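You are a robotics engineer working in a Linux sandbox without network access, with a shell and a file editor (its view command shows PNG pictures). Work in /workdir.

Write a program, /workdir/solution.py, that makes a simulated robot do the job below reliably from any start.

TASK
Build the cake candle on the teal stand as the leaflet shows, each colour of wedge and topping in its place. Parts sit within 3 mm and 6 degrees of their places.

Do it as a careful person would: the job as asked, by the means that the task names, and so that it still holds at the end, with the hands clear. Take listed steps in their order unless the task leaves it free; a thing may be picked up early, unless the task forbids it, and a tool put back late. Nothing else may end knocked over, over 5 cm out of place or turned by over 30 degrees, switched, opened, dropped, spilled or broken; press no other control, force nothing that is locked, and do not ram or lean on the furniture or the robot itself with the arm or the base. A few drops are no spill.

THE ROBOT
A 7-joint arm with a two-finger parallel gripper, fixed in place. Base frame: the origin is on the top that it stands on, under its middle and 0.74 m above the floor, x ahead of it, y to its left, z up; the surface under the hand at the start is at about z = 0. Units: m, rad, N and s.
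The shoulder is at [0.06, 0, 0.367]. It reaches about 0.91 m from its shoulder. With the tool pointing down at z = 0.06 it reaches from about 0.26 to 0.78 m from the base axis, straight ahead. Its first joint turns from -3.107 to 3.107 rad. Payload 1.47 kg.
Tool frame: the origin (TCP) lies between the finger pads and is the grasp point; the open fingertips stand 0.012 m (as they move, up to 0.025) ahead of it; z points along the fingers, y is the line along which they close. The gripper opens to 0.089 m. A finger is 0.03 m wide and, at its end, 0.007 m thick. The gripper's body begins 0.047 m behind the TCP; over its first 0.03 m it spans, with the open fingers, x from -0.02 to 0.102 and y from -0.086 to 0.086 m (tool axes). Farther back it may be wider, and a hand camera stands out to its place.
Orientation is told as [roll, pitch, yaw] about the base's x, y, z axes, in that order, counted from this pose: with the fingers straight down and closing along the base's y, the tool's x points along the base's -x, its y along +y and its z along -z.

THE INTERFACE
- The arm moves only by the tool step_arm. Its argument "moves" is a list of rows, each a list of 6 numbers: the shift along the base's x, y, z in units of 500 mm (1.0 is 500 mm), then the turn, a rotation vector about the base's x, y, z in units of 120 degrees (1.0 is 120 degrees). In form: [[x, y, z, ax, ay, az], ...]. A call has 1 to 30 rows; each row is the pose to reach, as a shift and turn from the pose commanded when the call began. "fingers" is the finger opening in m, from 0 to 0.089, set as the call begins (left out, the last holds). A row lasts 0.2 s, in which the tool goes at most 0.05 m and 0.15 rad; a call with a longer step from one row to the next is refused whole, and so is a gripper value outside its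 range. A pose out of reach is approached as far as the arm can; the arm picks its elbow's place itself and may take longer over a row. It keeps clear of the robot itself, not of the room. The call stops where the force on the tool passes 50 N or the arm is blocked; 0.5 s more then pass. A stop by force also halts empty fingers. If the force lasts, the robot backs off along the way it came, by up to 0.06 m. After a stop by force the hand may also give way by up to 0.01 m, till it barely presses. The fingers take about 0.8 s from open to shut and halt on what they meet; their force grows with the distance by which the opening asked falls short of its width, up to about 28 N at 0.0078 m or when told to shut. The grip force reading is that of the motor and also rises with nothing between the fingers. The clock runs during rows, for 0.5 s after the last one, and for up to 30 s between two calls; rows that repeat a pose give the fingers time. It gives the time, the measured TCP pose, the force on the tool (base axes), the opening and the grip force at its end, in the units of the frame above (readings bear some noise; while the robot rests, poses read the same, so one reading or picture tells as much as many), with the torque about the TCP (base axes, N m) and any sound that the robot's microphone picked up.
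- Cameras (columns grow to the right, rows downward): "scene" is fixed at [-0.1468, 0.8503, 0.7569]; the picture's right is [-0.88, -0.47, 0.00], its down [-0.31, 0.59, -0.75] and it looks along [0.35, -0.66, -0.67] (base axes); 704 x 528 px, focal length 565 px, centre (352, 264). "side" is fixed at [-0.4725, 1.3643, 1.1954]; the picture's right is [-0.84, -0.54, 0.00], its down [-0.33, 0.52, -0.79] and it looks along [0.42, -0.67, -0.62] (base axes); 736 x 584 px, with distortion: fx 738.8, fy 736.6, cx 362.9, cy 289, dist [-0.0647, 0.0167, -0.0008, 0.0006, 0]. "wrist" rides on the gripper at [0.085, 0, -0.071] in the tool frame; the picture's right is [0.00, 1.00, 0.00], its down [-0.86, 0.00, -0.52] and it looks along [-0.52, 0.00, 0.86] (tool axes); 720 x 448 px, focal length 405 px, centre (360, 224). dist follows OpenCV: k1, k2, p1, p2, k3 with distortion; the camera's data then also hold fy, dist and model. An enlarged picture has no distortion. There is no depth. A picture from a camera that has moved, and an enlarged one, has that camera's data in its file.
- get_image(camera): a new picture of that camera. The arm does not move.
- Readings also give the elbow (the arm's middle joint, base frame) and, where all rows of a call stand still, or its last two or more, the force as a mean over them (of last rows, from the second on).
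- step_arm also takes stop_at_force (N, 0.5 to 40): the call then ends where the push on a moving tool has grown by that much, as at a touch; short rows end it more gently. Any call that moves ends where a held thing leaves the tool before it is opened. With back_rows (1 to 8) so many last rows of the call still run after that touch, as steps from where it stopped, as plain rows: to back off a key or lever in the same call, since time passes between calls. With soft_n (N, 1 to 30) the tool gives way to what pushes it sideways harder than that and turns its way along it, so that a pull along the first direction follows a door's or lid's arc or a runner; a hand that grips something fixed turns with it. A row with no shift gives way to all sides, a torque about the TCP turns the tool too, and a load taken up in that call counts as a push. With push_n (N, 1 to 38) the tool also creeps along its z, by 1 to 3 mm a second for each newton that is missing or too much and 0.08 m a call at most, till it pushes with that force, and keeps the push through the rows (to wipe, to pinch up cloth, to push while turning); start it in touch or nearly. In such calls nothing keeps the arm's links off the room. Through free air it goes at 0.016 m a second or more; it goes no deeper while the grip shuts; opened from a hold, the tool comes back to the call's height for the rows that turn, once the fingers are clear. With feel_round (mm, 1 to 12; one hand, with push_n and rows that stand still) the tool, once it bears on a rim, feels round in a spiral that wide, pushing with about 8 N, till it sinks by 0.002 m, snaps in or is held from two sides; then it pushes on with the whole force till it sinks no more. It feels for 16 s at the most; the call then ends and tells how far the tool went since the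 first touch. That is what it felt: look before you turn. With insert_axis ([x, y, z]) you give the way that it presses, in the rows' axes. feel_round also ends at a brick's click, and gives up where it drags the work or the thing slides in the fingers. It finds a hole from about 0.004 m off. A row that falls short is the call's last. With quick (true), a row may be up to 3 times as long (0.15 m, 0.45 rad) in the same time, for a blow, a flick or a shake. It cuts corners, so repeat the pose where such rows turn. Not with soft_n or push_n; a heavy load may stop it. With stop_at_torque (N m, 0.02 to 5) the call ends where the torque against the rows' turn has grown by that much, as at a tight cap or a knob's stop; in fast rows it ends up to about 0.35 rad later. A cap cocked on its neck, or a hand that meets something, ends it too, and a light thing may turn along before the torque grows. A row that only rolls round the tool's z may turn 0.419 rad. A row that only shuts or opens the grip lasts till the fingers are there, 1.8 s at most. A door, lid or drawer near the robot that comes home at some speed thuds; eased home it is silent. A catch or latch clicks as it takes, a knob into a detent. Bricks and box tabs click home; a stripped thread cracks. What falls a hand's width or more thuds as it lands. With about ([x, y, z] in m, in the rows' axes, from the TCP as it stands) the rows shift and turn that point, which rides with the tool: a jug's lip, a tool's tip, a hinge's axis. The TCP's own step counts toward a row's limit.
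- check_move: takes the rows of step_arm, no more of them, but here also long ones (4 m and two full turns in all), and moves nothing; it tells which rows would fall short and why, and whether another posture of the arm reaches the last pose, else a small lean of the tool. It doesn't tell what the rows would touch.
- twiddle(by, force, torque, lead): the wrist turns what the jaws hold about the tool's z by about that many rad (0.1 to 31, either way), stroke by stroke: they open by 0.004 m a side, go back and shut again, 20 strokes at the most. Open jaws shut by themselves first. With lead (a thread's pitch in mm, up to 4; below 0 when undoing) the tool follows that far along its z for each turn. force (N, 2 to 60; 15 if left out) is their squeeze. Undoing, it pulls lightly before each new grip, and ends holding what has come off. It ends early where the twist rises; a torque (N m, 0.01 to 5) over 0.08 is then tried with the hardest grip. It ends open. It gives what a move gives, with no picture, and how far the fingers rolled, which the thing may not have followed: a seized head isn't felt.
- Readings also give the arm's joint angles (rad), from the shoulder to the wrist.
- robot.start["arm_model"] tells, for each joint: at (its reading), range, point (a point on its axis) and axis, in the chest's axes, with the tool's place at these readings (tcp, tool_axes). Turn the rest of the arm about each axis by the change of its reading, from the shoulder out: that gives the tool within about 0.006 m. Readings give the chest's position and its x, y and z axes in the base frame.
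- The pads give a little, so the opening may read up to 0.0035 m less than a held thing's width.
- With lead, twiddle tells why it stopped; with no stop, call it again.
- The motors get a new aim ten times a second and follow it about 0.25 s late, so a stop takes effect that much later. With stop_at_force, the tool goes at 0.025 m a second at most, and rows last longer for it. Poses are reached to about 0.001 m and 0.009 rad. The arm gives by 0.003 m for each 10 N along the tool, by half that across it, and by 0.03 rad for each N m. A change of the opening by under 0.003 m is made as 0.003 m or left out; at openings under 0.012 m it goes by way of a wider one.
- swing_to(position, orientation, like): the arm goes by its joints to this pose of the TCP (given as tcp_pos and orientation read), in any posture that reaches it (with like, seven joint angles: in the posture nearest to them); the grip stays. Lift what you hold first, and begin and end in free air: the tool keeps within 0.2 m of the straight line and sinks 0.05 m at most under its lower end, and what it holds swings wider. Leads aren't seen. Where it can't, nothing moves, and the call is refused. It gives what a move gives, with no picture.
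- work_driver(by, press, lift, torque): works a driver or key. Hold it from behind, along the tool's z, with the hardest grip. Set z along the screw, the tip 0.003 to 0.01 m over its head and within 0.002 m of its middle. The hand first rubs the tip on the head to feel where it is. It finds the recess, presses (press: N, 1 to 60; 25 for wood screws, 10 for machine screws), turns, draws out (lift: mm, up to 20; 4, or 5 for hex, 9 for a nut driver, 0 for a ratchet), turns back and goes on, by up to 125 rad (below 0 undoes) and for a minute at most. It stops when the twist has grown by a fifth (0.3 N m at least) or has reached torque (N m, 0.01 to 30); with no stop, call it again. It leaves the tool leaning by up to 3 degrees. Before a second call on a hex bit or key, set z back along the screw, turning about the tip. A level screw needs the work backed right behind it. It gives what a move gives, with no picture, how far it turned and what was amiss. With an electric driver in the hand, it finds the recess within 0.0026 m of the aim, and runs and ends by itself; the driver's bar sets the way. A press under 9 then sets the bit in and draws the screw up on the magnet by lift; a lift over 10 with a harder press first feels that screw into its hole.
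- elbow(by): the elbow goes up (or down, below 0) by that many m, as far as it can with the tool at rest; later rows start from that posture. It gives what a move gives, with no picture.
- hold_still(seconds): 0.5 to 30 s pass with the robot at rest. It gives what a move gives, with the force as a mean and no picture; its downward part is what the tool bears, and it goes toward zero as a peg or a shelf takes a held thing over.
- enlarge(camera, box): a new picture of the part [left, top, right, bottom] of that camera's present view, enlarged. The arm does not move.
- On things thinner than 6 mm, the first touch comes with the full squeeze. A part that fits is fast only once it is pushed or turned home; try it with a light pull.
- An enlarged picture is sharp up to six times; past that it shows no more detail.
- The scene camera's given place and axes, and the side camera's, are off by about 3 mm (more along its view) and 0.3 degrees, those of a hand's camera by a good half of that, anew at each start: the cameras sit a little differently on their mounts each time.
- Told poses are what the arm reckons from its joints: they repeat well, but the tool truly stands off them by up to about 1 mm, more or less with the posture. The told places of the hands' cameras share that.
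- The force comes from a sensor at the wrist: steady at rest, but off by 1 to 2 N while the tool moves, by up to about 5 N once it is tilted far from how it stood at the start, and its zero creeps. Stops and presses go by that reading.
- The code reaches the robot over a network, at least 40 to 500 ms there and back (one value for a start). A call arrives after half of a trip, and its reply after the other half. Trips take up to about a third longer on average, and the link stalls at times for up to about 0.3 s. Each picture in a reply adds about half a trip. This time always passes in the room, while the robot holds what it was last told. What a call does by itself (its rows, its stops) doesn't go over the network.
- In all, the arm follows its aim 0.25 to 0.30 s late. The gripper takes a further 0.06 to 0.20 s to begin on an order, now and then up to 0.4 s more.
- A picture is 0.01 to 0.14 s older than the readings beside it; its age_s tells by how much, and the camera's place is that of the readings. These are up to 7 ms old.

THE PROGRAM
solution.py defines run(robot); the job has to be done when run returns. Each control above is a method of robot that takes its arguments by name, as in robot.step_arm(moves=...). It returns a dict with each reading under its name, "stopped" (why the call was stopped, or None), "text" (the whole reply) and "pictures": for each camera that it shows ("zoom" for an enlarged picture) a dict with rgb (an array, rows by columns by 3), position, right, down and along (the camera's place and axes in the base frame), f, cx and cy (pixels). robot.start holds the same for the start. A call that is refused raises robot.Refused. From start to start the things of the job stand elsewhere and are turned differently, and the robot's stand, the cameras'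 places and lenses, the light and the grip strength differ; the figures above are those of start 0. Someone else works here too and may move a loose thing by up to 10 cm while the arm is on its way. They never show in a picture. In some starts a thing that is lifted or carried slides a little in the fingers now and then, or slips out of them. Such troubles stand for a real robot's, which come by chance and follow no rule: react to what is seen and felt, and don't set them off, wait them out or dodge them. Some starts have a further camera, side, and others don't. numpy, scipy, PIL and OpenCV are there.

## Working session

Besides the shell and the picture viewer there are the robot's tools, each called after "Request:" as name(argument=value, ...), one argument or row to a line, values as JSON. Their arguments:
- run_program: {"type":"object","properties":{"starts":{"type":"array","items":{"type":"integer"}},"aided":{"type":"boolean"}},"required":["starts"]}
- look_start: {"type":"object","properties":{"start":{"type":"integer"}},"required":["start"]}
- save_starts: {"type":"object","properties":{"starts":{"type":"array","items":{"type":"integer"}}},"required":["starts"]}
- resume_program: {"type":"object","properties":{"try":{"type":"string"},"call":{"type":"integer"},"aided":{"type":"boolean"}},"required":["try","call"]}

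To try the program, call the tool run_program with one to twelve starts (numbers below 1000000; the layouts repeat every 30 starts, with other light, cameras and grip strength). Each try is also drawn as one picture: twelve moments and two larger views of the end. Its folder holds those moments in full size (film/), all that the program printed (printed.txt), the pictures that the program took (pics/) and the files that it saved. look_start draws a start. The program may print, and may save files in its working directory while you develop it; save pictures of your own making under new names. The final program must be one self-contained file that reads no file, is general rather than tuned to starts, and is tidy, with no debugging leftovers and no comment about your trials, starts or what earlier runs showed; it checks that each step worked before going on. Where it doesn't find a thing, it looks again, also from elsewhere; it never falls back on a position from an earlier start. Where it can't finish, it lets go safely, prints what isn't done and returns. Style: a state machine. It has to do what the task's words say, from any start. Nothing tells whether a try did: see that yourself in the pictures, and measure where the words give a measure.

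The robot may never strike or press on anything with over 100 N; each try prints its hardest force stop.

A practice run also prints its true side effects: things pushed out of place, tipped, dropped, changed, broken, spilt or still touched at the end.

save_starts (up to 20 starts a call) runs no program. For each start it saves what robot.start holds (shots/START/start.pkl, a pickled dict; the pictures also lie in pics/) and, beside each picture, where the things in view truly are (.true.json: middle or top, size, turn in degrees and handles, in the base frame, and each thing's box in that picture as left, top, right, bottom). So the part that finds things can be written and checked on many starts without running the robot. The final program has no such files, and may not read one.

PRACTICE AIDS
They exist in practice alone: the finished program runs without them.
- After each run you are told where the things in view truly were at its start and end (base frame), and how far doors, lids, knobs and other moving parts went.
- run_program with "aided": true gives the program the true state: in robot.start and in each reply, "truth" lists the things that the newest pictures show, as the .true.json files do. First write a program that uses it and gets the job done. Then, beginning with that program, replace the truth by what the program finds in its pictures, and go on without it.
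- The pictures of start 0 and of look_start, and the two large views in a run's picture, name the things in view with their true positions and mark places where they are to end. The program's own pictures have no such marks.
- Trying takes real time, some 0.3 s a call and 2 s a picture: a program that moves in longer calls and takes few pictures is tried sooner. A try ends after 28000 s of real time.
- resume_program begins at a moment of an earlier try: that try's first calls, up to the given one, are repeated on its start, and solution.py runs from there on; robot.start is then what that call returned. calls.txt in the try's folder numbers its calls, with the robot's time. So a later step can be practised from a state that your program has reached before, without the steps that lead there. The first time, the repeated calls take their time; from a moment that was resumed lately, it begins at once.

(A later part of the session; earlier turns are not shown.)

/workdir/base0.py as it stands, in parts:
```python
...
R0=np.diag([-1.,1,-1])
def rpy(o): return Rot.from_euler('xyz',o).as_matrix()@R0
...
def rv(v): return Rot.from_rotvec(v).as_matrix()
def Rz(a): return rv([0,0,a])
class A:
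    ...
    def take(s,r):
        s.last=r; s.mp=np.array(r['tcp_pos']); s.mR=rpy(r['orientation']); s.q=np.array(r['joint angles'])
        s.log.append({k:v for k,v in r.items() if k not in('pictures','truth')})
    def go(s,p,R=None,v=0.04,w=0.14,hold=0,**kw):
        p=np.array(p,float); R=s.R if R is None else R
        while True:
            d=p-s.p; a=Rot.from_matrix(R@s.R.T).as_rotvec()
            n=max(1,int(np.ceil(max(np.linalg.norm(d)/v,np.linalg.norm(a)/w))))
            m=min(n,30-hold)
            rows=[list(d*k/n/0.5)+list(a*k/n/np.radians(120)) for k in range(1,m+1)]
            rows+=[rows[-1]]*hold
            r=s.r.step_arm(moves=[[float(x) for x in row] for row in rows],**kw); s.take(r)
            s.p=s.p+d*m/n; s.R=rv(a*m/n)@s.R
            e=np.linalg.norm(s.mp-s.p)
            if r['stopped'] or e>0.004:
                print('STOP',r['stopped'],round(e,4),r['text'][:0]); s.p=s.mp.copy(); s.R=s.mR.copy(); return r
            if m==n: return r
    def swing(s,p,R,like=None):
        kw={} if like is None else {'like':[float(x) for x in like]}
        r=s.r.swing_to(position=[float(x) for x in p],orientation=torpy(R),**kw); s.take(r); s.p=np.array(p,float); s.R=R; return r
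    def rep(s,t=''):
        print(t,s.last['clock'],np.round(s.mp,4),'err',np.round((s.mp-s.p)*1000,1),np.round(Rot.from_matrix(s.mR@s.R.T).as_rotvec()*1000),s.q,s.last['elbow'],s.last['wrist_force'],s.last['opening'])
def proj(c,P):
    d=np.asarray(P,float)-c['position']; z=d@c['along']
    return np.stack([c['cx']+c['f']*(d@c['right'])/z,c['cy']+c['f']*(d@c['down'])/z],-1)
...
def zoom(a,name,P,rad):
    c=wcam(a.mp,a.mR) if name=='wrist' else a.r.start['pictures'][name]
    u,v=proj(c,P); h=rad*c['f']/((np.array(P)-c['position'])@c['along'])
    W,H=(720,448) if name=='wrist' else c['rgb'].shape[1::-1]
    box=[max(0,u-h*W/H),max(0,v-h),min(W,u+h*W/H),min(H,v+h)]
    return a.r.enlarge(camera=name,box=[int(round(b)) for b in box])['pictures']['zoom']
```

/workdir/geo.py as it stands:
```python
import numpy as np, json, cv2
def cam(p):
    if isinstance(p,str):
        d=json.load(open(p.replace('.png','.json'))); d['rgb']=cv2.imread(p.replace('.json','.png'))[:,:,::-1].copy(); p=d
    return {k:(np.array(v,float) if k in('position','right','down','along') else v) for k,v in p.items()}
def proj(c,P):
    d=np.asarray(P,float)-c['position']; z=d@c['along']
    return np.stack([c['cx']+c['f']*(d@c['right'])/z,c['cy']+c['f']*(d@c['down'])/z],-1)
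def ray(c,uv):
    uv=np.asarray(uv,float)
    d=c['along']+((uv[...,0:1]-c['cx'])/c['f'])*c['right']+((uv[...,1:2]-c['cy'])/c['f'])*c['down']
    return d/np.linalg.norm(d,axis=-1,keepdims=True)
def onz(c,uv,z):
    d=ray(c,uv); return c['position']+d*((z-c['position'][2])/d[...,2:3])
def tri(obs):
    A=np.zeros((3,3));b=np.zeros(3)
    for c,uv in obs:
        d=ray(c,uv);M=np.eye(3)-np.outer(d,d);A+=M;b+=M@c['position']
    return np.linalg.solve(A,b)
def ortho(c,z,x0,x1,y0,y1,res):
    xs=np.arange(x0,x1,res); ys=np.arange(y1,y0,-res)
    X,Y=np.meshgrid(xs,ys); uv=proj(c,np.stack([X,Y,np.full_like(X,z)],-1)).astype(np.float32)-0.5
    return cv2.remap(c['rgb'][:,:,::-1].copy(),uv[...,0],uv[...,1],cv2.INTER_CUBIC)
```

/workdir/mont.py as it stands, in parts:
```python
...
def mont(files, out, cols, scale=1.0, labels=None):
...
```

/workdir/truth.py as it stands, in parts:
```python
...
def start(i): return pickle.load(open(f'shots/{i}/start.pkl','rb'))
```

```bash
cd /workdir; R=runs/005_start1; ls $R/pics | grep png | tr '\n' ' '; cat > handview.py <<'E'
from geo import *; from mont import mont
from base0 import rpy
import pickle,sys
R='runs/005_start1'
log=pickle.load(open(R+'/log.pkl','rb'))
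calls=[l.split() for l in open(R+'/calls.txt')]
k=0; ims=[]; big=[]
for c in calls:
    if c[3]=='step_arm': k+=1
    if c[3]=='enlarge':
        C=cam(R+'/pics/%03d_zoom.png'%int(c[0])); L=log[k]; p=np.array(L['tcp_pos']); M=rpy(L['orientation'])
        los=p-C['position']; ax=0 if abs(los@M[:,0])<abs(los@M[:,1]) else 1
        wide=C['f']<2000
        res=0.0006 if wide else 0.0002; hw=0.15 if wide else 0.06
        us=np.arange(-hw,hw,res); vs=np.arange(-0.26,0.04,res) if wide else np.arange(-0.06,0.03,res)
        U,V=np.meshgrid(us,vs); uv=proj(C,p+U[...,None]*M[:,ax]+V[...,None]*M[:,2]).astype(np.float32)-.5
        im=cv2.remap(C['rgb'][:,:,::-1].copy(),uv[...,0],uv[...,1],cv2.INTER_CUBIC); im=(255*(im/255.)**0.5).astype(np.uint8)
        st=0.05 if wide else 0.01
        for g in np.arange(-0.3,0.3,st):
            i=int(round((g-us[0])/res)); j=int(round((g-vs[0])/res)); col=(0,0,255) if abs(g)<1e-6 else (0,255,0)
            if 0<=i<im.shape[1]: im[::5,i]=col
            if 0<=j<im.shape[0]: im[j,::5]=col
        cv2.putText(im,'%s %g'%('xy'[ax],L['opening']),(5,20),0,.6,(0,0,255),2)
        (big if wide else ims).append(im)
mont([ims[i] for i in (0,2,4,5,6,7)],'tmp/a.png',3); mont(big,'tmp/b.png',4)
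E
python3 handview.py
```

```text
000_scene.png 000_side.png 000_wrist.png 005_zoom.png 006_zoom.png 007_wrist.png 009_zoom.png 010_wrist.png 013_zoom.png 014_zoom.png 015_wrist.png 017_zoom.png 018_wrist.png 022_zoom.png 023_zoom.png 026_zoom.png 028_zoom.png 029_zoom.png 031_zoom.png Traceback (most recent call last):
  File "/workdir/handview.py", line 11, in <module>
    C=cam(R+'/pics/%03d_zoom.png'%int(c[0])); L=log[k]; p=np.array(L['tcp_pos']); M=rpy(L['orientation'])
  File "/workdir/geo.py", line 4, in cam
    d=json.load(open(p.replace('.png','.json'))); d['rgb']=cv2.imread(p.replace('.json','.png'))[:,:,::-1].copy(); p=d
                ~~~~^^^^^^^^^^^^^^^^^^^^^^^^^^^
FileNotFoundError: [Errno 2] No such file or directory: 'runs/005_start1/pics/004_zoom.json'
```

View /workdir/tmp/a.png

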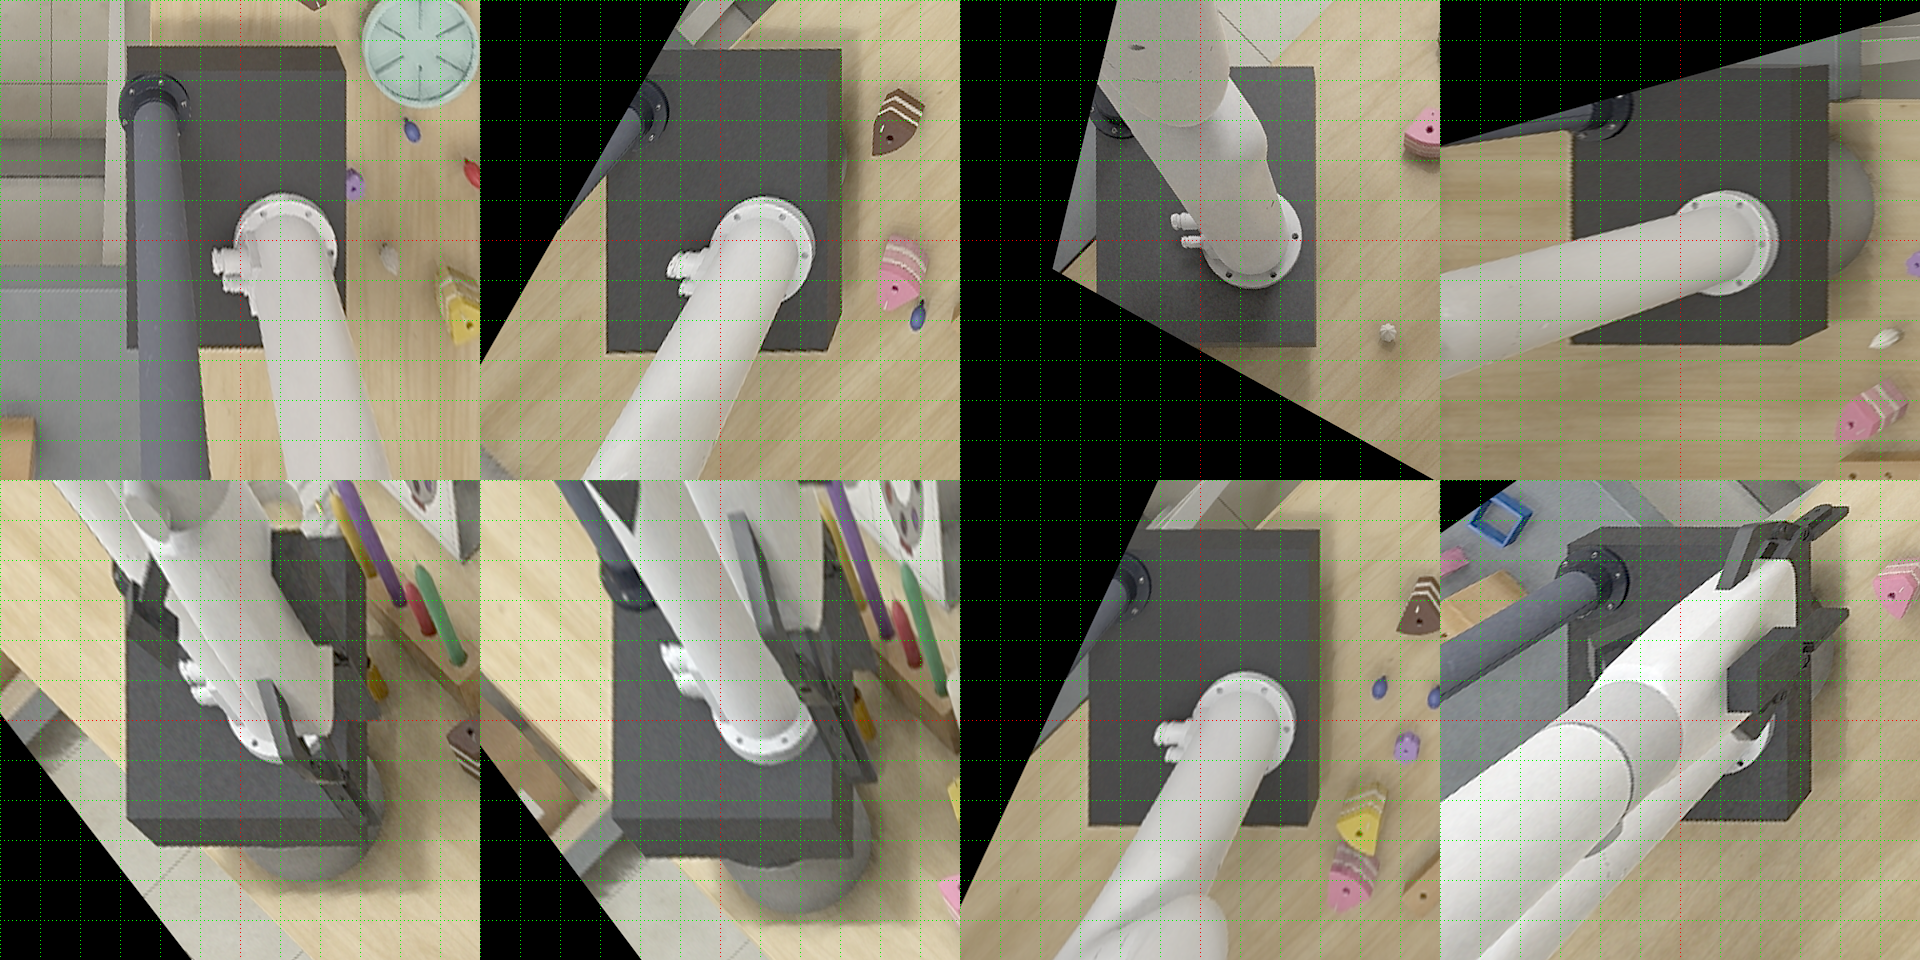

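View /workdir/tmp/b.png

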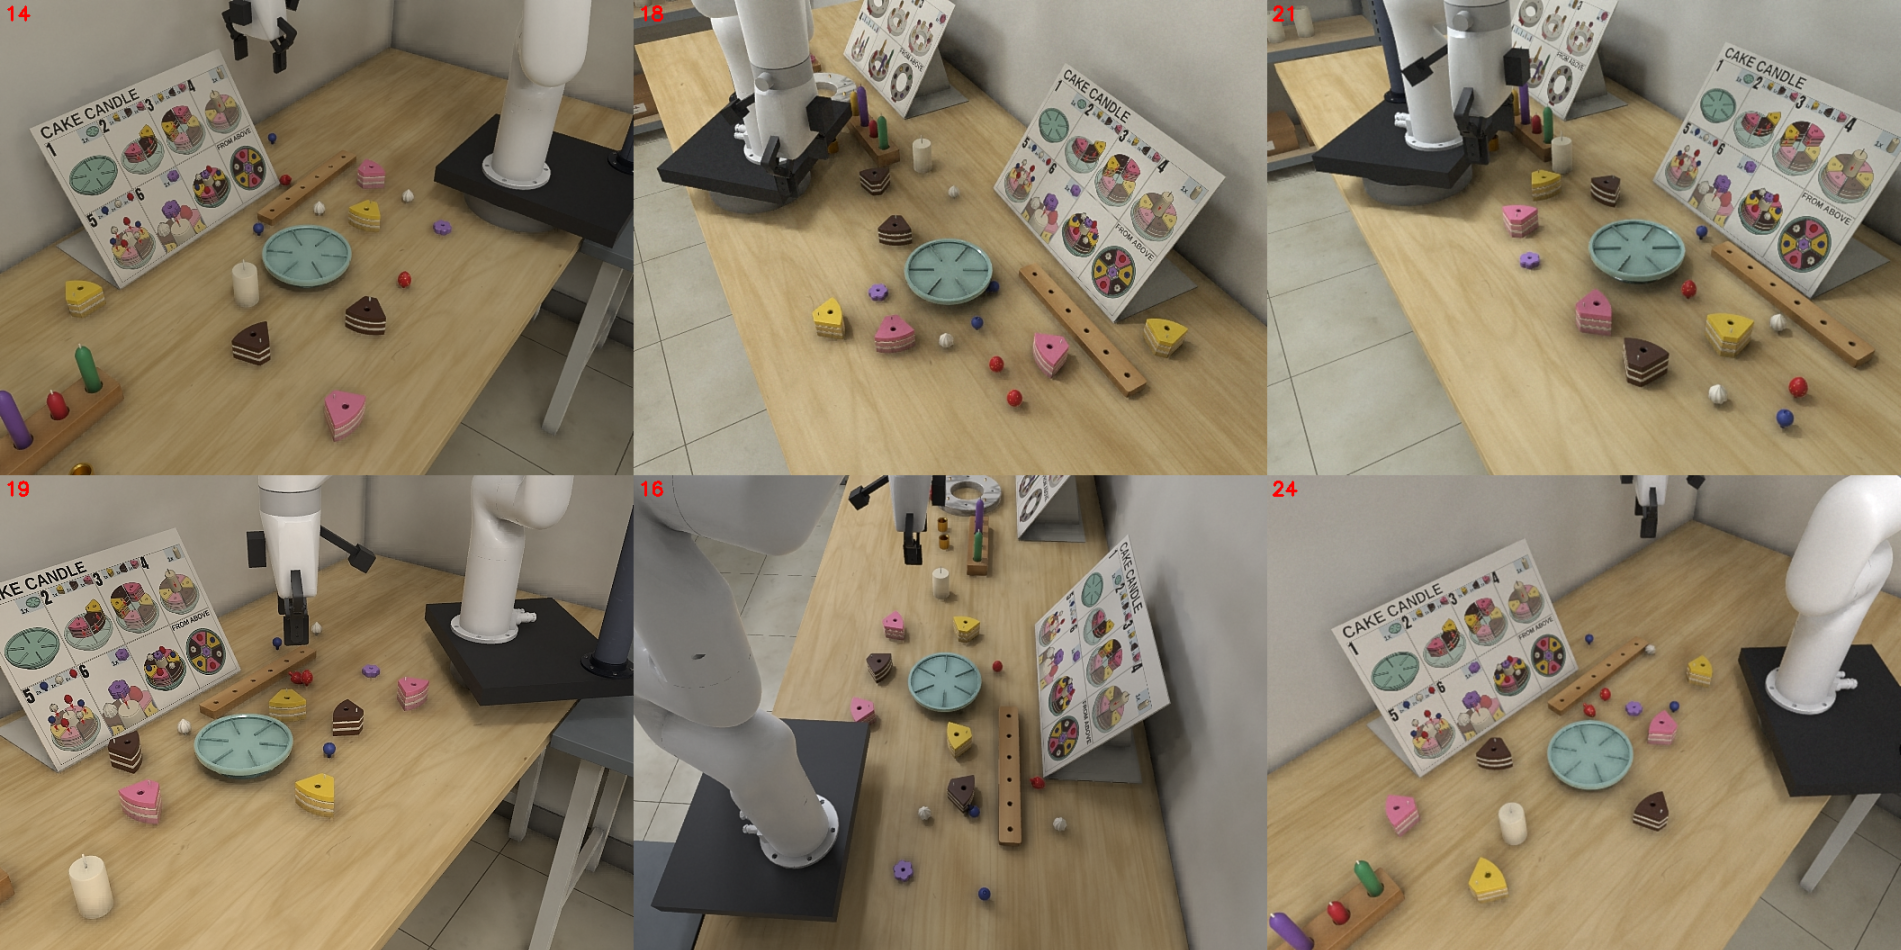

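```bash
cd /workdir; rm tmp/a.png tmp/b.png; sed -i "s#C=cam(R+'/pics/%03d_zoom.png'%int(c\[0\]))#C=cam(Z.pop(0))#; s#^k=0; #import glob; Z=sorted(glob.glob(R+'/pics/*zoom.png')); k=0; #" handview.py; python3 handview.py
```

```text
(no output)
```

View /workdir/tmp/a.png

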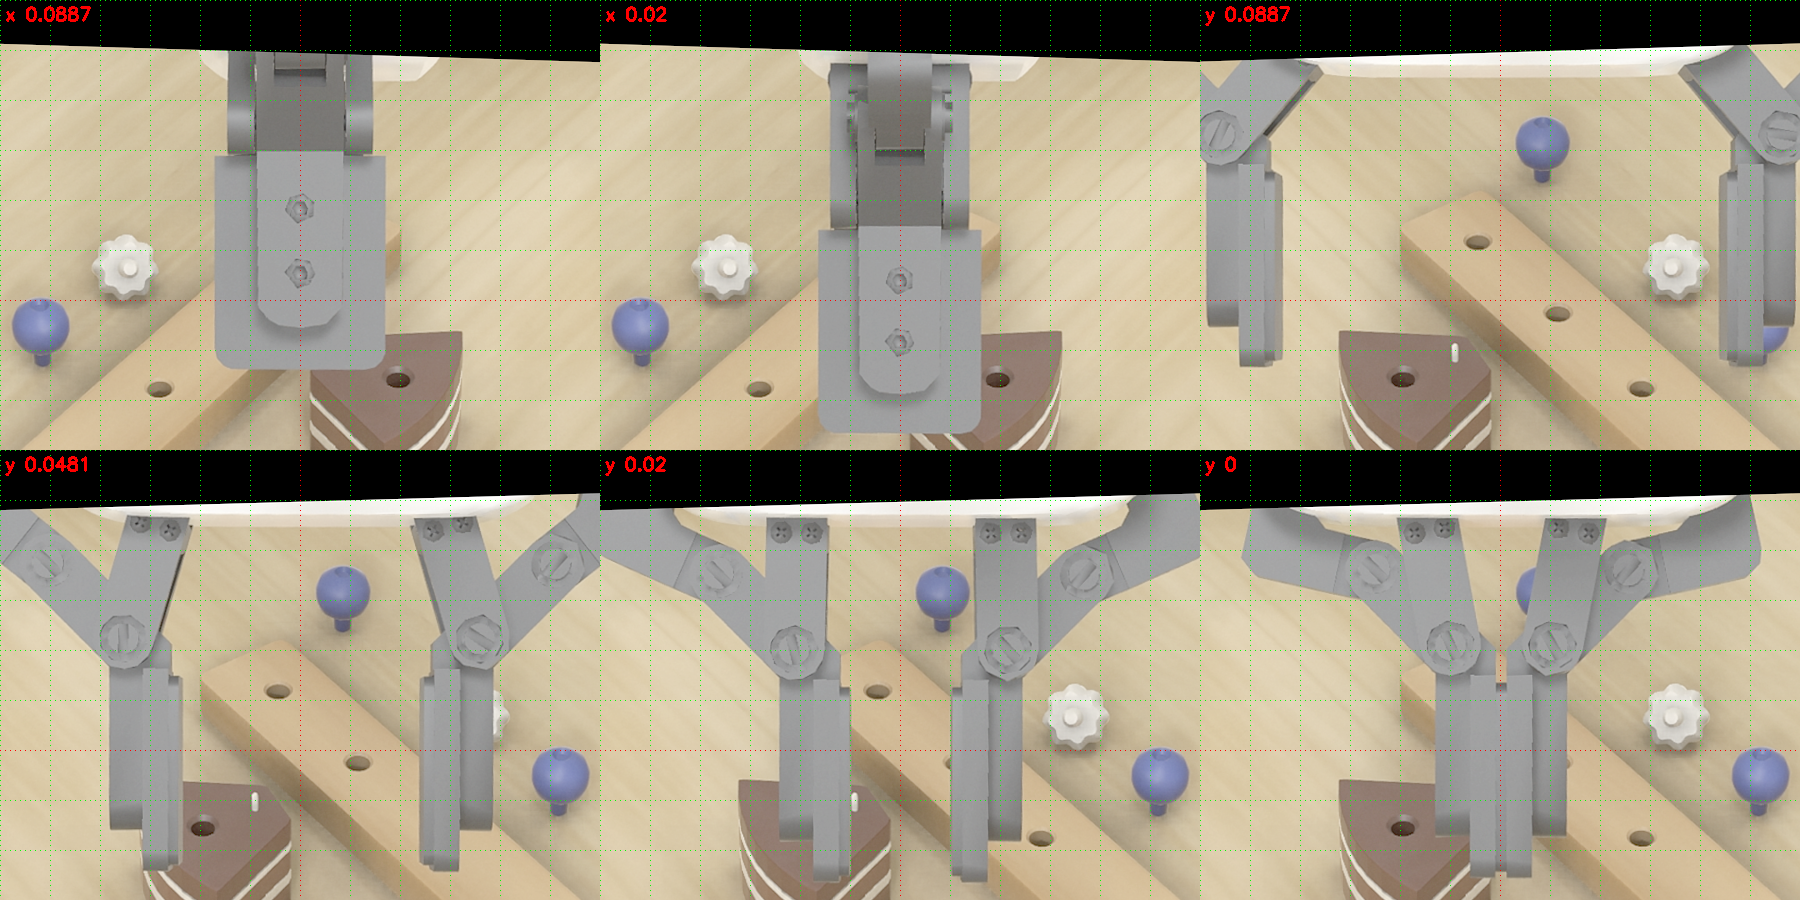

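View /workdir/tmp/b.png

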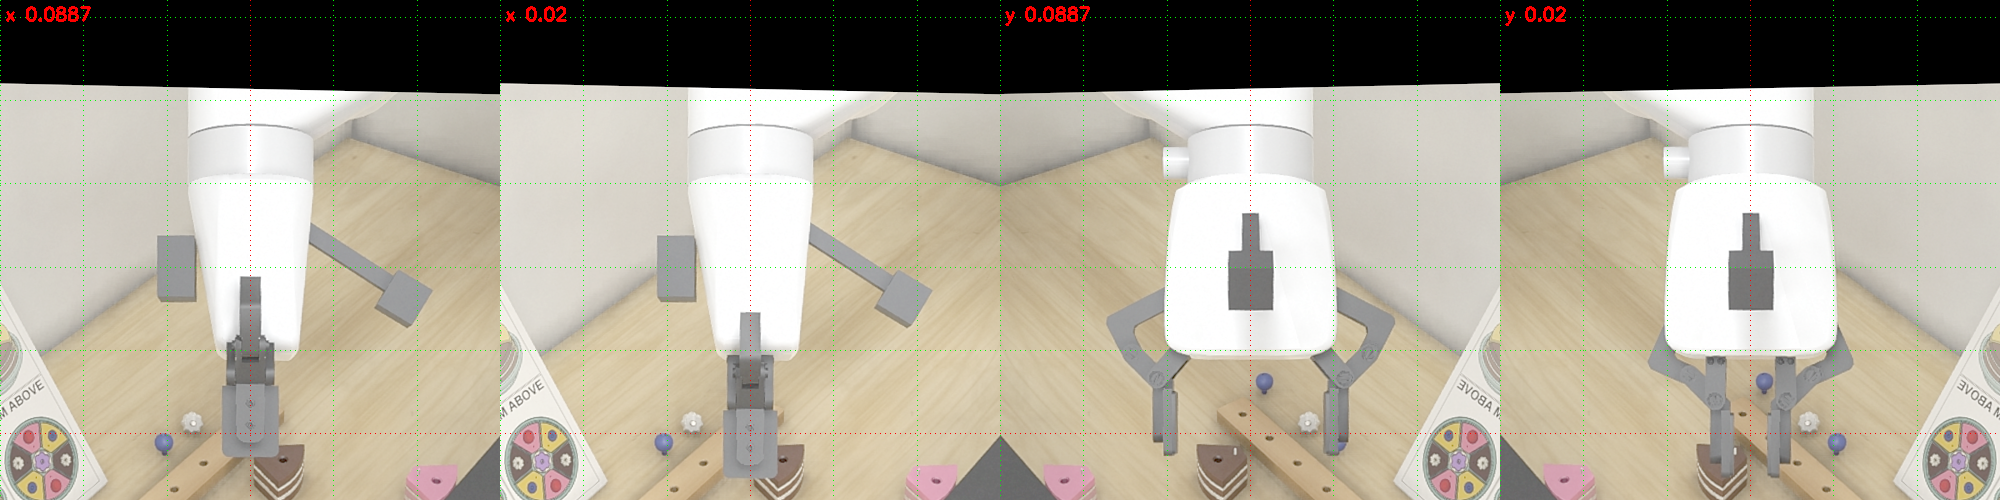

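```bash
cd /workdir
cat > exp2.py <<'E'
def tip(w): return 0.0255-0.0547+np.sqrt(0.0547**2-((w-0.017)/2)**2)
def run(robot):
    a=A(robot); a.rep('start')
    sc=robot.start['pictures']['scene']; S={}
    def top(name,P,h,rad):
        R=rv([0,np.radians(31.1),0])@R0
        R=Rz(1.0)@R
        a.go(np.array(P)+[0,0,h]-R@[.085,0,-.071],R,hold=2); a.rep(name)
        S[name]=zoom(a,'wrist',P,rad)
    top('stand',[0.27,0.43,0.03],0.26,0.085)
    S['stand2']=zoom(a,'wrist',[0.27,0.48,0.03],0.035)
    top('wedge',[0.104,0.371,0.04],0.2,0.04)
    top('swirl',[0.055,0.289,0.015],0.2,0.02)
    top('flower',[0.242,0.267,0.013],0.2,0.022)
    top('rack',[0.41,0.255,0.018],0.2,0.025)
    p=np.array([0.12,0.52,0.42])
    los=p-sc['position']; los/=np.linalg.norm(los)
    z=np.cross(np.cross(los,[0,0,-1]),los); z/=np.linalg.norm(z)
    RV=np.c_[np.cross(los,z),los,z]
    if RV[:,1]@R0[:,1]<0: RV=RV@Rz(np.pi)
    RV=RV@Rz(np.pi/2)
    def show(name,P,yaw,w,ztip,rad,zc):
        R=Rz(yaw)@R0; g=np.array([P[0],P[1],ztip+tip(w)])
        a.go([g[0],g[1],0.2],R,fingers=w+0.02); a.go(g+[0,0,0.03],R); a.go(g,R,v=0.01,hold=2); a.rep(name)
        S[name+'_pre']=robot.get_image(camera='wrist')['pictures']['wrist']
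        a.go(g,R,fingers=0.0,hold=4); a.rep('shut'); print(a.last['grasp_force'])
        a.go(g+[0,0,0.03],R,v=0.01);a.go([g[0],g[1],0.2],R); a.rep('up')
        S[name+'_held']=robot.get_image(camera='wrist')['pictures']['wrist']
        a.go(p,RV,hold=2); a.rep('show')
        S[name+'_side']=zoom(a,'scene',a.mp+a.mR[:,2]*zc,rad); S[name+'_side'].update(p=a.mp,R=a.mR)
        a.go([g[0],g[1],0.2],R); a.go(g+[0,0,0.01],R); a.go(g-[0,0,0.005],R,v=0.002,stop_at_force=3); a.rep('down')
        a.go(a.p,R,fingers=w+0.02,hold=4); a.go([g[0],g[1],0.2],R)
    show('wedge',[0.104,0.371],np.radians(-51+90),0.048,0.025,0.04,0.025)
    show('swirl',[0.055,0.289],1.0,0.023,0.008,0.025,0.015)
    show('flower',[0.242,0.267],np.radians(20),0.033,0.003,0.025,0.02)
    show('blue',[0.464,0.071],0.,0.02,0.010,0.025,0.02)
    show('straw',[0.446,0.445],0.,0.022,0.010,0.025,0.02)
    pickle.dump((a.log,S),open('log.pkl','wb'))
E
cat base0.py exp2.py > solution.py
```

```text
(no output)
```

Request:
run_program(
  starts=[1],
)

```text
start 1: the program ran to its end; ended at 137 s after 86 calls; force stops 0; side effects: none; picture: runs/006_start1/film.png
truly, at the start (base frame, m): pink wax cake wedge middle [0.302, 0.598, 0.024], turned -178.0 degrees; wax strawberry middle [0.446, 0.445, 0.018], turned -89.0 degrees; brown wax cake wedge middle [0.336, 0.173, 0.024], turned -170.0 degrees; wax cream swirl middle [0.055, 0.289, 0.017], turned 147.0 degrees; yellow wax cake wedge middle [0.406, 0.569, 0.024], turned -47.0 degrees; wax blueberry middle [0.465, 0.203, 0.013], turned -155.0 degrees; pink wax cake wedge middle [0.191, 0.108, 0.024], turned -172.0 degrees; wax strawberry middle [0.355, 0.271, 0.012], turned -89.0 degrees; brown wax cake wedge middle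 [0.078, 0.535, 0.024], turned 151.0 degrees; wax cream swirl middle [0.466, 0.153, 0.011], turned -70.0 degrees; yellow wax cake wedge middle [0.104, 0.371, 0.024], turned -51.0 degrees; wax blueberry middle [0.464, 0.071, 0.013], turned 147.0 degrees; cream centre candle middle [0.196, 0.799, 0.045], turned -2.0 degrees; purple wax flower middle [0.242, 0.267, 0.007], turned 20.0 degrees; teal cake stand middle [0.27, 0.43, 0.018], turned -90.0 degrees; topping rack middle [0.41, 0.23, 0.009], turned -90.0 degrees
truly, at the end (base frame, m): pink wax cake wedge middle [0.302, 0.598, 0.024], turned -178.0 degrees; wax strawberry middle [0.446, 0.444, 0.018], turned -89.0 degrees; brown wax cake wedge middle [0.336, 0.173, 0.024], turned -170.0 degrees; wax cream swirl middle [0.056, 0.289, 0.017], turned 146.0 degrees; yellow wax cake wedge middle [0.406, 0.569, 0.024], turned -47.0 degrees; wax blueberry middle [0.465, 0.203, 0.013], turned -155.0 degrees; pink wax cake wedge middle [0.191, 0.108, 0.024], turned -172.0 degrees; wax strawberry middle [0.355, 0.271, 0.012], turned -89.0 degrees; brown wax cake wedge middle [0.078, 0.535, 0.024], turned 151.0 degrees; wax cream swirl middle [0.466, 0.153, 0.011], turned -70.0 degrees; yellow wax cake wedge middle [0.105, 0.371, 0.024], turned -51.0 degrees; wax blueberry middle [0.465, 0.071, 0.013], turned 146.0 degrees; cream centre candle middle [0.196, 0.799, 0.045], turned -2.0 degrees; purple wax flower middle [0.184, 0.221, 0.007], turned 24.0 degrees; leaflet middle [0.577, 0.488, 0.133], turned -89.0 degrees; teal cake stand middle [0.27, 0.43, 0.018], turned -90.0 degrees
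] [0.2, -0.3, 0.7] 0.0
show 74.8 [0.1194 0.5202 0.4199] err [-0.6  0.2 -0.1] [-1.  1. -1.] [ 0.34  -0.239  0.85   2.119  0.967  0.976 -1.473] [0.0132, 0.025, 0.6601] [-1.3, 0.5, -1.2] 0.0
STOP stopped in row 8: the force on the tool changed by as much as was asked; the commanded pose now lies on the row's line, as far along as the tool got 0.0017 
down 81.9 [0.2421 0.267  0.0246] err [0. 0. 0.] [0. 0. 0.] [ 0.585  0.454  0.188  2.637 -0.946  0.101 -1.789] [0.1998, 0.1051, 0.6079] [0.0, -0.3, 0.8] 0.0
blue 92.0 [0.4636 0.0705 0.0349] err [-0.4 -0.5 -0.6] [-2. -0.  5.] [-0.108  0.513  0.209  2.414 -0.44   0.246 -2.642] [0.2489, -0.0089, 0.5971] [0.6, -0.5, 0.3] 0.0403
shut 94.1 [0.4636 0.0705 0.035 ] err [-0.4 -0.5 -0.5] [-2. -0.  5.] [-0.108  0.513  0.209  2.416 -0.44   0.246 -2.644] [0.2489, -0.0089, 0.5971] [0.5, -0.4, 0.5] 0.0196
27.3
up 96.8 [0.4629 0.0709 0.1998] err [-1.1 -0.1 -0.2] [-2. -0.  7.] [-0.332  0.007  0.506  2.44  -0.009  0.696 -2.967] [0.1141, 0.0081, 0.6602] [0.2, 0.1, 0.1] 0.0196
show 101.1 [0.1199 0.5196 0.4198] err [-0.1 -0.4 -0.2] [ 3. -2. -0.] [ 0.117 -0.325  1.021  2.114  1.063  1.054 -1.527] [-0.012, 0.0371, 0.653] [-0.7, 0.6, -1.4] 0.0196
STOP stopped in row 7: the force on the tool changed by as much as was asked; the commanded pose now lies on the row's line, as far along as the tool got 0.0046 
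down 109.3 [0.464  0.071  0.0351] err [0. 0. 0.] [0. 0. 0.] [-0.134  0.517  0.229  2.416 -0.482  0.243 -2.611] [0.2492, -0.0131, 0.5969] [-0.1, 0.2, 0.8] 0.0196
straw 119.2 [0.4457 0.4441 0.0343] err [-0.3 -0.9 -1.1] [ 4.  7. -2.] [ 0.442  0.937  0.473  1.658 -0.597  0.696 -1.923] [0.288, 0.1342, 0.5029] [0.3, 0.1, 0.5] 0.0432
shut 121.4 [0.4457 0.4442 0.0343] err [-0.3 -0.8 -1.1] [ 4.  7. -2.] [ 0.442  0.937  0.473  1.658 -0.597  0.696 -1.923] [0.288, 0.1342, 0.5029] [0.2, 0.1, 0.5] 0.0229
28.5
up 124.0 [0.4458 0.4436 0.1984] err [-0.2 -1.4 -1.6] [ 2.  9. -2.] [ 0.33   0.634  0.641  1.677 -0.429  0.981 -2.019] [0.246, 0.097, 0.578] [0.0, -0.2, -0.1] 0.0229
show 127.3 [0.12   0.5194 0.4194] err [ 0.  -0.6 -0.6] [ 6. -0.  3.] [ 0.197 -0.29   0.962  2.119  1.03   1.021 -1.513] [-0.0019, 0.0321, 0.6559] [-0.8, 0.5, -1.2] 0.0229
STOP stopped in row 8: the force on the tool changed by as much as was asked; the commanded pose now lies on the row's line, as far along as the tool got 0.004 
down 133.9 [0.4467 0.4445 0.0344] err [0. 0. 0.] [0. 0. 0.] [ 0.429  0.946  0.489  1.651 -0.618  0.709 -1.909] [0.29, 0.1329, 0.5009] [0.0, 0.1, 0.8] 0.0229
```

```bash
cd /workdir; rm -f tmp/?.png; head -24 runs/006_start1/printed.txt | cut -c1-210; cat > v2.py <<'E'
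from geo import *; from mont import mont
import pickle
log,S=pickle.load(open('runs/006_start1/log.pkl','rb'))
def plane(C,o,eu,ev,hu,hv,res,st,gam=0.7):
    us=np.arange(-hu,hu,res); vs=np.arange(-hv,hv,res)
    U,V=np.meshgrid(us,vs); uv=proj(C,np.array(o)+U[...,None]*np.array(eu)+V[...,None]*np.array(ev)).astype(np.float32)-.5
    im=cv2.remap(C['rgb'][:,:,::-1].copy(),uv[...,0],uv[...,1],cv2.INTER_CUBIC); im=(255*(im/255.)**gam).astype(np.uint8)
    for g in np.arange(-40,40)*st:
        i=int(round((g-us[0])/res)); j=int(round((g-vs[0])/res)); col=(0,0,255) if abs(g)<1e-6 else (0,255,0)
        if 0<=i<im.shape[1]: im[::5,i]=col
        if 0<=j<im.shape[0]: im[j,::5]=col
    return im
if __name__=='__main__':
    a=np.radians(-51); e=np.array([np.cos(a),np.sin(a),0]); f=np.array([np.sin(a),-np.cos(a),0])
    ims=[plane(S['stand'],[.27,.43,.036],[1,0,0],[0,-1,0],.09,.09,.00025,.01),plane(S['wedge'],[.104,.371,.04],e,f,.036,.036,.0001,.005)]
    C=S['wedge_side']; ims.append(plane(C,C['p']+C['R'][:,2]*.025,C['R'][:,1],C['R'][:,2],.036,.036,.0001,.005))
    mont(ims,'tmp/a.png',3)
    ims=[]
    for n in('swirl','blue','straw'):
        C=S[n+'_side']; ims.append(plane(C,C['p']+C['R'][:,2]*.02,C['R'][:,1],C['R'][:,2],.02,.022,.0001,.005))
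    ims.append(plane(S['swirl'],[.055,.289,.012],[1,0,0],[0,-1,0],.02,.022,.0001,.005))
    ims.append(plane(S['rack'],[.41,.255,.018],[1,0,0],[0,-1,0],.02,.022,.0001,.005))
    mont(ims,'tmp/b.png',5)
    mont([S[n]['rgb'][:,:,::-1] for n in('wedge_held','swirl_held','blue_held','straw_held','stand2','flower')],'tmp/c.png',3,.9)
E
python3 v2.py
```

```text
start 0.0 [0.1524 0.3957 0.2879] err [0. 0. 0.] [0. 0. 0.] [ 1.23  -0.164  0.108  2.335  0.021  0.97  -1.817] [0.056, 0.005, 0.6649] [0.0, 0.0, 0.0] 0.0887
stand 2.9 [0.2894 0.4603 0.1857] err [-0.1 -0.1  0.4] [-1.  1. -0.] [ 1.030e+00  7.700e-01  8.200e-02  1.330e+00 -2.000e-03  1.587e+00
 -3.037e+00] [0.1809, 0.2091, 0.541] [-0.2, -0.1, 0.3] 0.0887
wedge 5.1 [0.123  0.4015 0.1354] err [-0.5  0.1  0.1] [-1.  1. -0.] [ 1.187  0.492  0.15   1.97   0.11   1.203 -2.871] [0.122, 0.1741, 0.6012] [-0.6, -0.3, 0.1] 0.0887
swirl 6.8 [0.0743 0.3189 0.1104] err [-0.2 -0.5  0.1] [-1.  1. -0.] [ 1.185  0.33   0.213  2.34   0.162  0.99  -2.862] [0.1041, 0.1369, 0.6281] [-0.5, -0.2, 0.2] 0.0887
flower 9.0 [0.2618 0.2974 0.1087] err [0.3 0.  0.4] [-1.  1. -0.] [ 0.737  0.464  0.251  2.131 -0.129  1.112 -3.06 ] [0.1822, 0.1281, 0.606] [-0.9, -0.4, 0.2] 0.0887
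rack 11.1 [0.4299 0.2849 0.1136] err [ 0.4 -0.5  0.3] [-1.  1. -0.] [ 0.216  0.829  0.641  1.644 -0.555  1.419 -3.061] [0.2921, 0.0829, 0.5342] [-0.3, -0.4, 0.1] 0.0887
wedge 16.9 [0.1036 0.371  0.0488] err [-0.4  0.   0.5] [-2. -1. -2.] [ 0.723  0.501  0.579  2.499 -0.911  0.342 -1.695] [0.175, 0.1399, 0.6031] [0.2, 0.0, 0.3] 0.068
shut 19.1 [0.1036 0.3709 0.0488] err [-0.4 -0.1  0.5] [-2. -1. -2.] [ 0.723  0.501  0.579  2.501 -0.913  0.34  -1.695] [0.175, 0.1399, 0.6031] [0.3, 0.0, 0.6] 0.0475
27.4
up 21.9 [0.1043 0.3709 0.2001] err [ 0.3 -0.1  0.1] [-4. -1.  0.] [ 0.305 -0.248  1.162  2.55   0.344  0.724 -2.628] [-0.0041, 0.0302, 0.6561] [0.1, -0.1, -0.5] 0.0475
show 25.7 [0.12   0.5201 0.4203] err [0.  0.1 0.3] [-3.  1.  2.] [ 0.201 -0.278  0.962  2.11   1.011  1.021 -1.497] [0.0008, 0.032, 0.6568] [-0.7, 0.5, -2.3] 0.0475
STOP stopped in row 7: the force on the tool changed by as much as was asked; the commanded pose now lies on the row's line, as far along as the tool got 0.0054 
down 32.6 [0.1041 0.3712 0.0487] err [0. 0. 0.] [0. 0. 0.] [ 0.703  0.508  0.597  2.496 -0.935  0.351 -1.681] [0.179, 0.1391, 0.6018] [0.0, 0.0, 0.5] 0.0475
STOP None 0.0056 
swirl 40.3 [0.0549 0.2892 0.039 ] err [0. 0. 0.] [0. 0. 0.] [ 1.1    0.361  0.244  2.747 -1.059  0.093 -1.758] [0.1171, 0.14, 0.6231] [0.1, 0.0, 0.0] 0.0428
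STOP None 0.0056 
shut 41.8 [0.0553 0.289  0.039 ] err [0. 0. 0.] [0. 0. 0.] [ 1.1    0.361  0.243  2.747 -1.061  0.093 -1.758] [0.1171, 0.14, 0.6231] [0.2, 0.0, 0.0] 0.0236
28.2
up 46.2 [0.0546 0.2893 0.1999] err [-0.4  0.3 -0.1] [ 1. -3. -3.] [ 0.888 -0.536  0.771  2.82   0.518  0.794 -2.934] [-0.042, -0.0682, 0.6382] [0.2, -0.2, 0.1] 0.0236
show 50.3 [0.1201 0.5207 0.4201] err [0.1 0.7 0.1] [-5.  3.  0.] [ 0.565 -0.19   0.656  2.122  0.899  0.93  -1.431] [0.031, 0.0189, 0.663] [-0.7, 0.8, -1.5] 0.0236
STOP stopped in row 5: the force on the tool changed by as much as was asked; the commanded pose now lies on the row's line, as far along as the tool got 0.0105 
down 58.2 [0.0553 0.2894 0.0389] err [0. 0. 0.] [0. 0. 0.] [ 1.079  0.365  0.262  2.738 -1.114  0.106 -1.702] [0.1198, 0.1401, 0.6231] [0.0, -0.1, 0.4] 0.0236
flower 66.6 [0.2418 0.2671 0.0275] err [-0.2  0.1 -0.4] [ 0.  0. -3.] [ 0.663  0.429  0.134  2.662 -0.803  0.077 -1.899] [0.189, 0.11, 0.6119] [0.2, -0.4, 0.5] 0.0533
```

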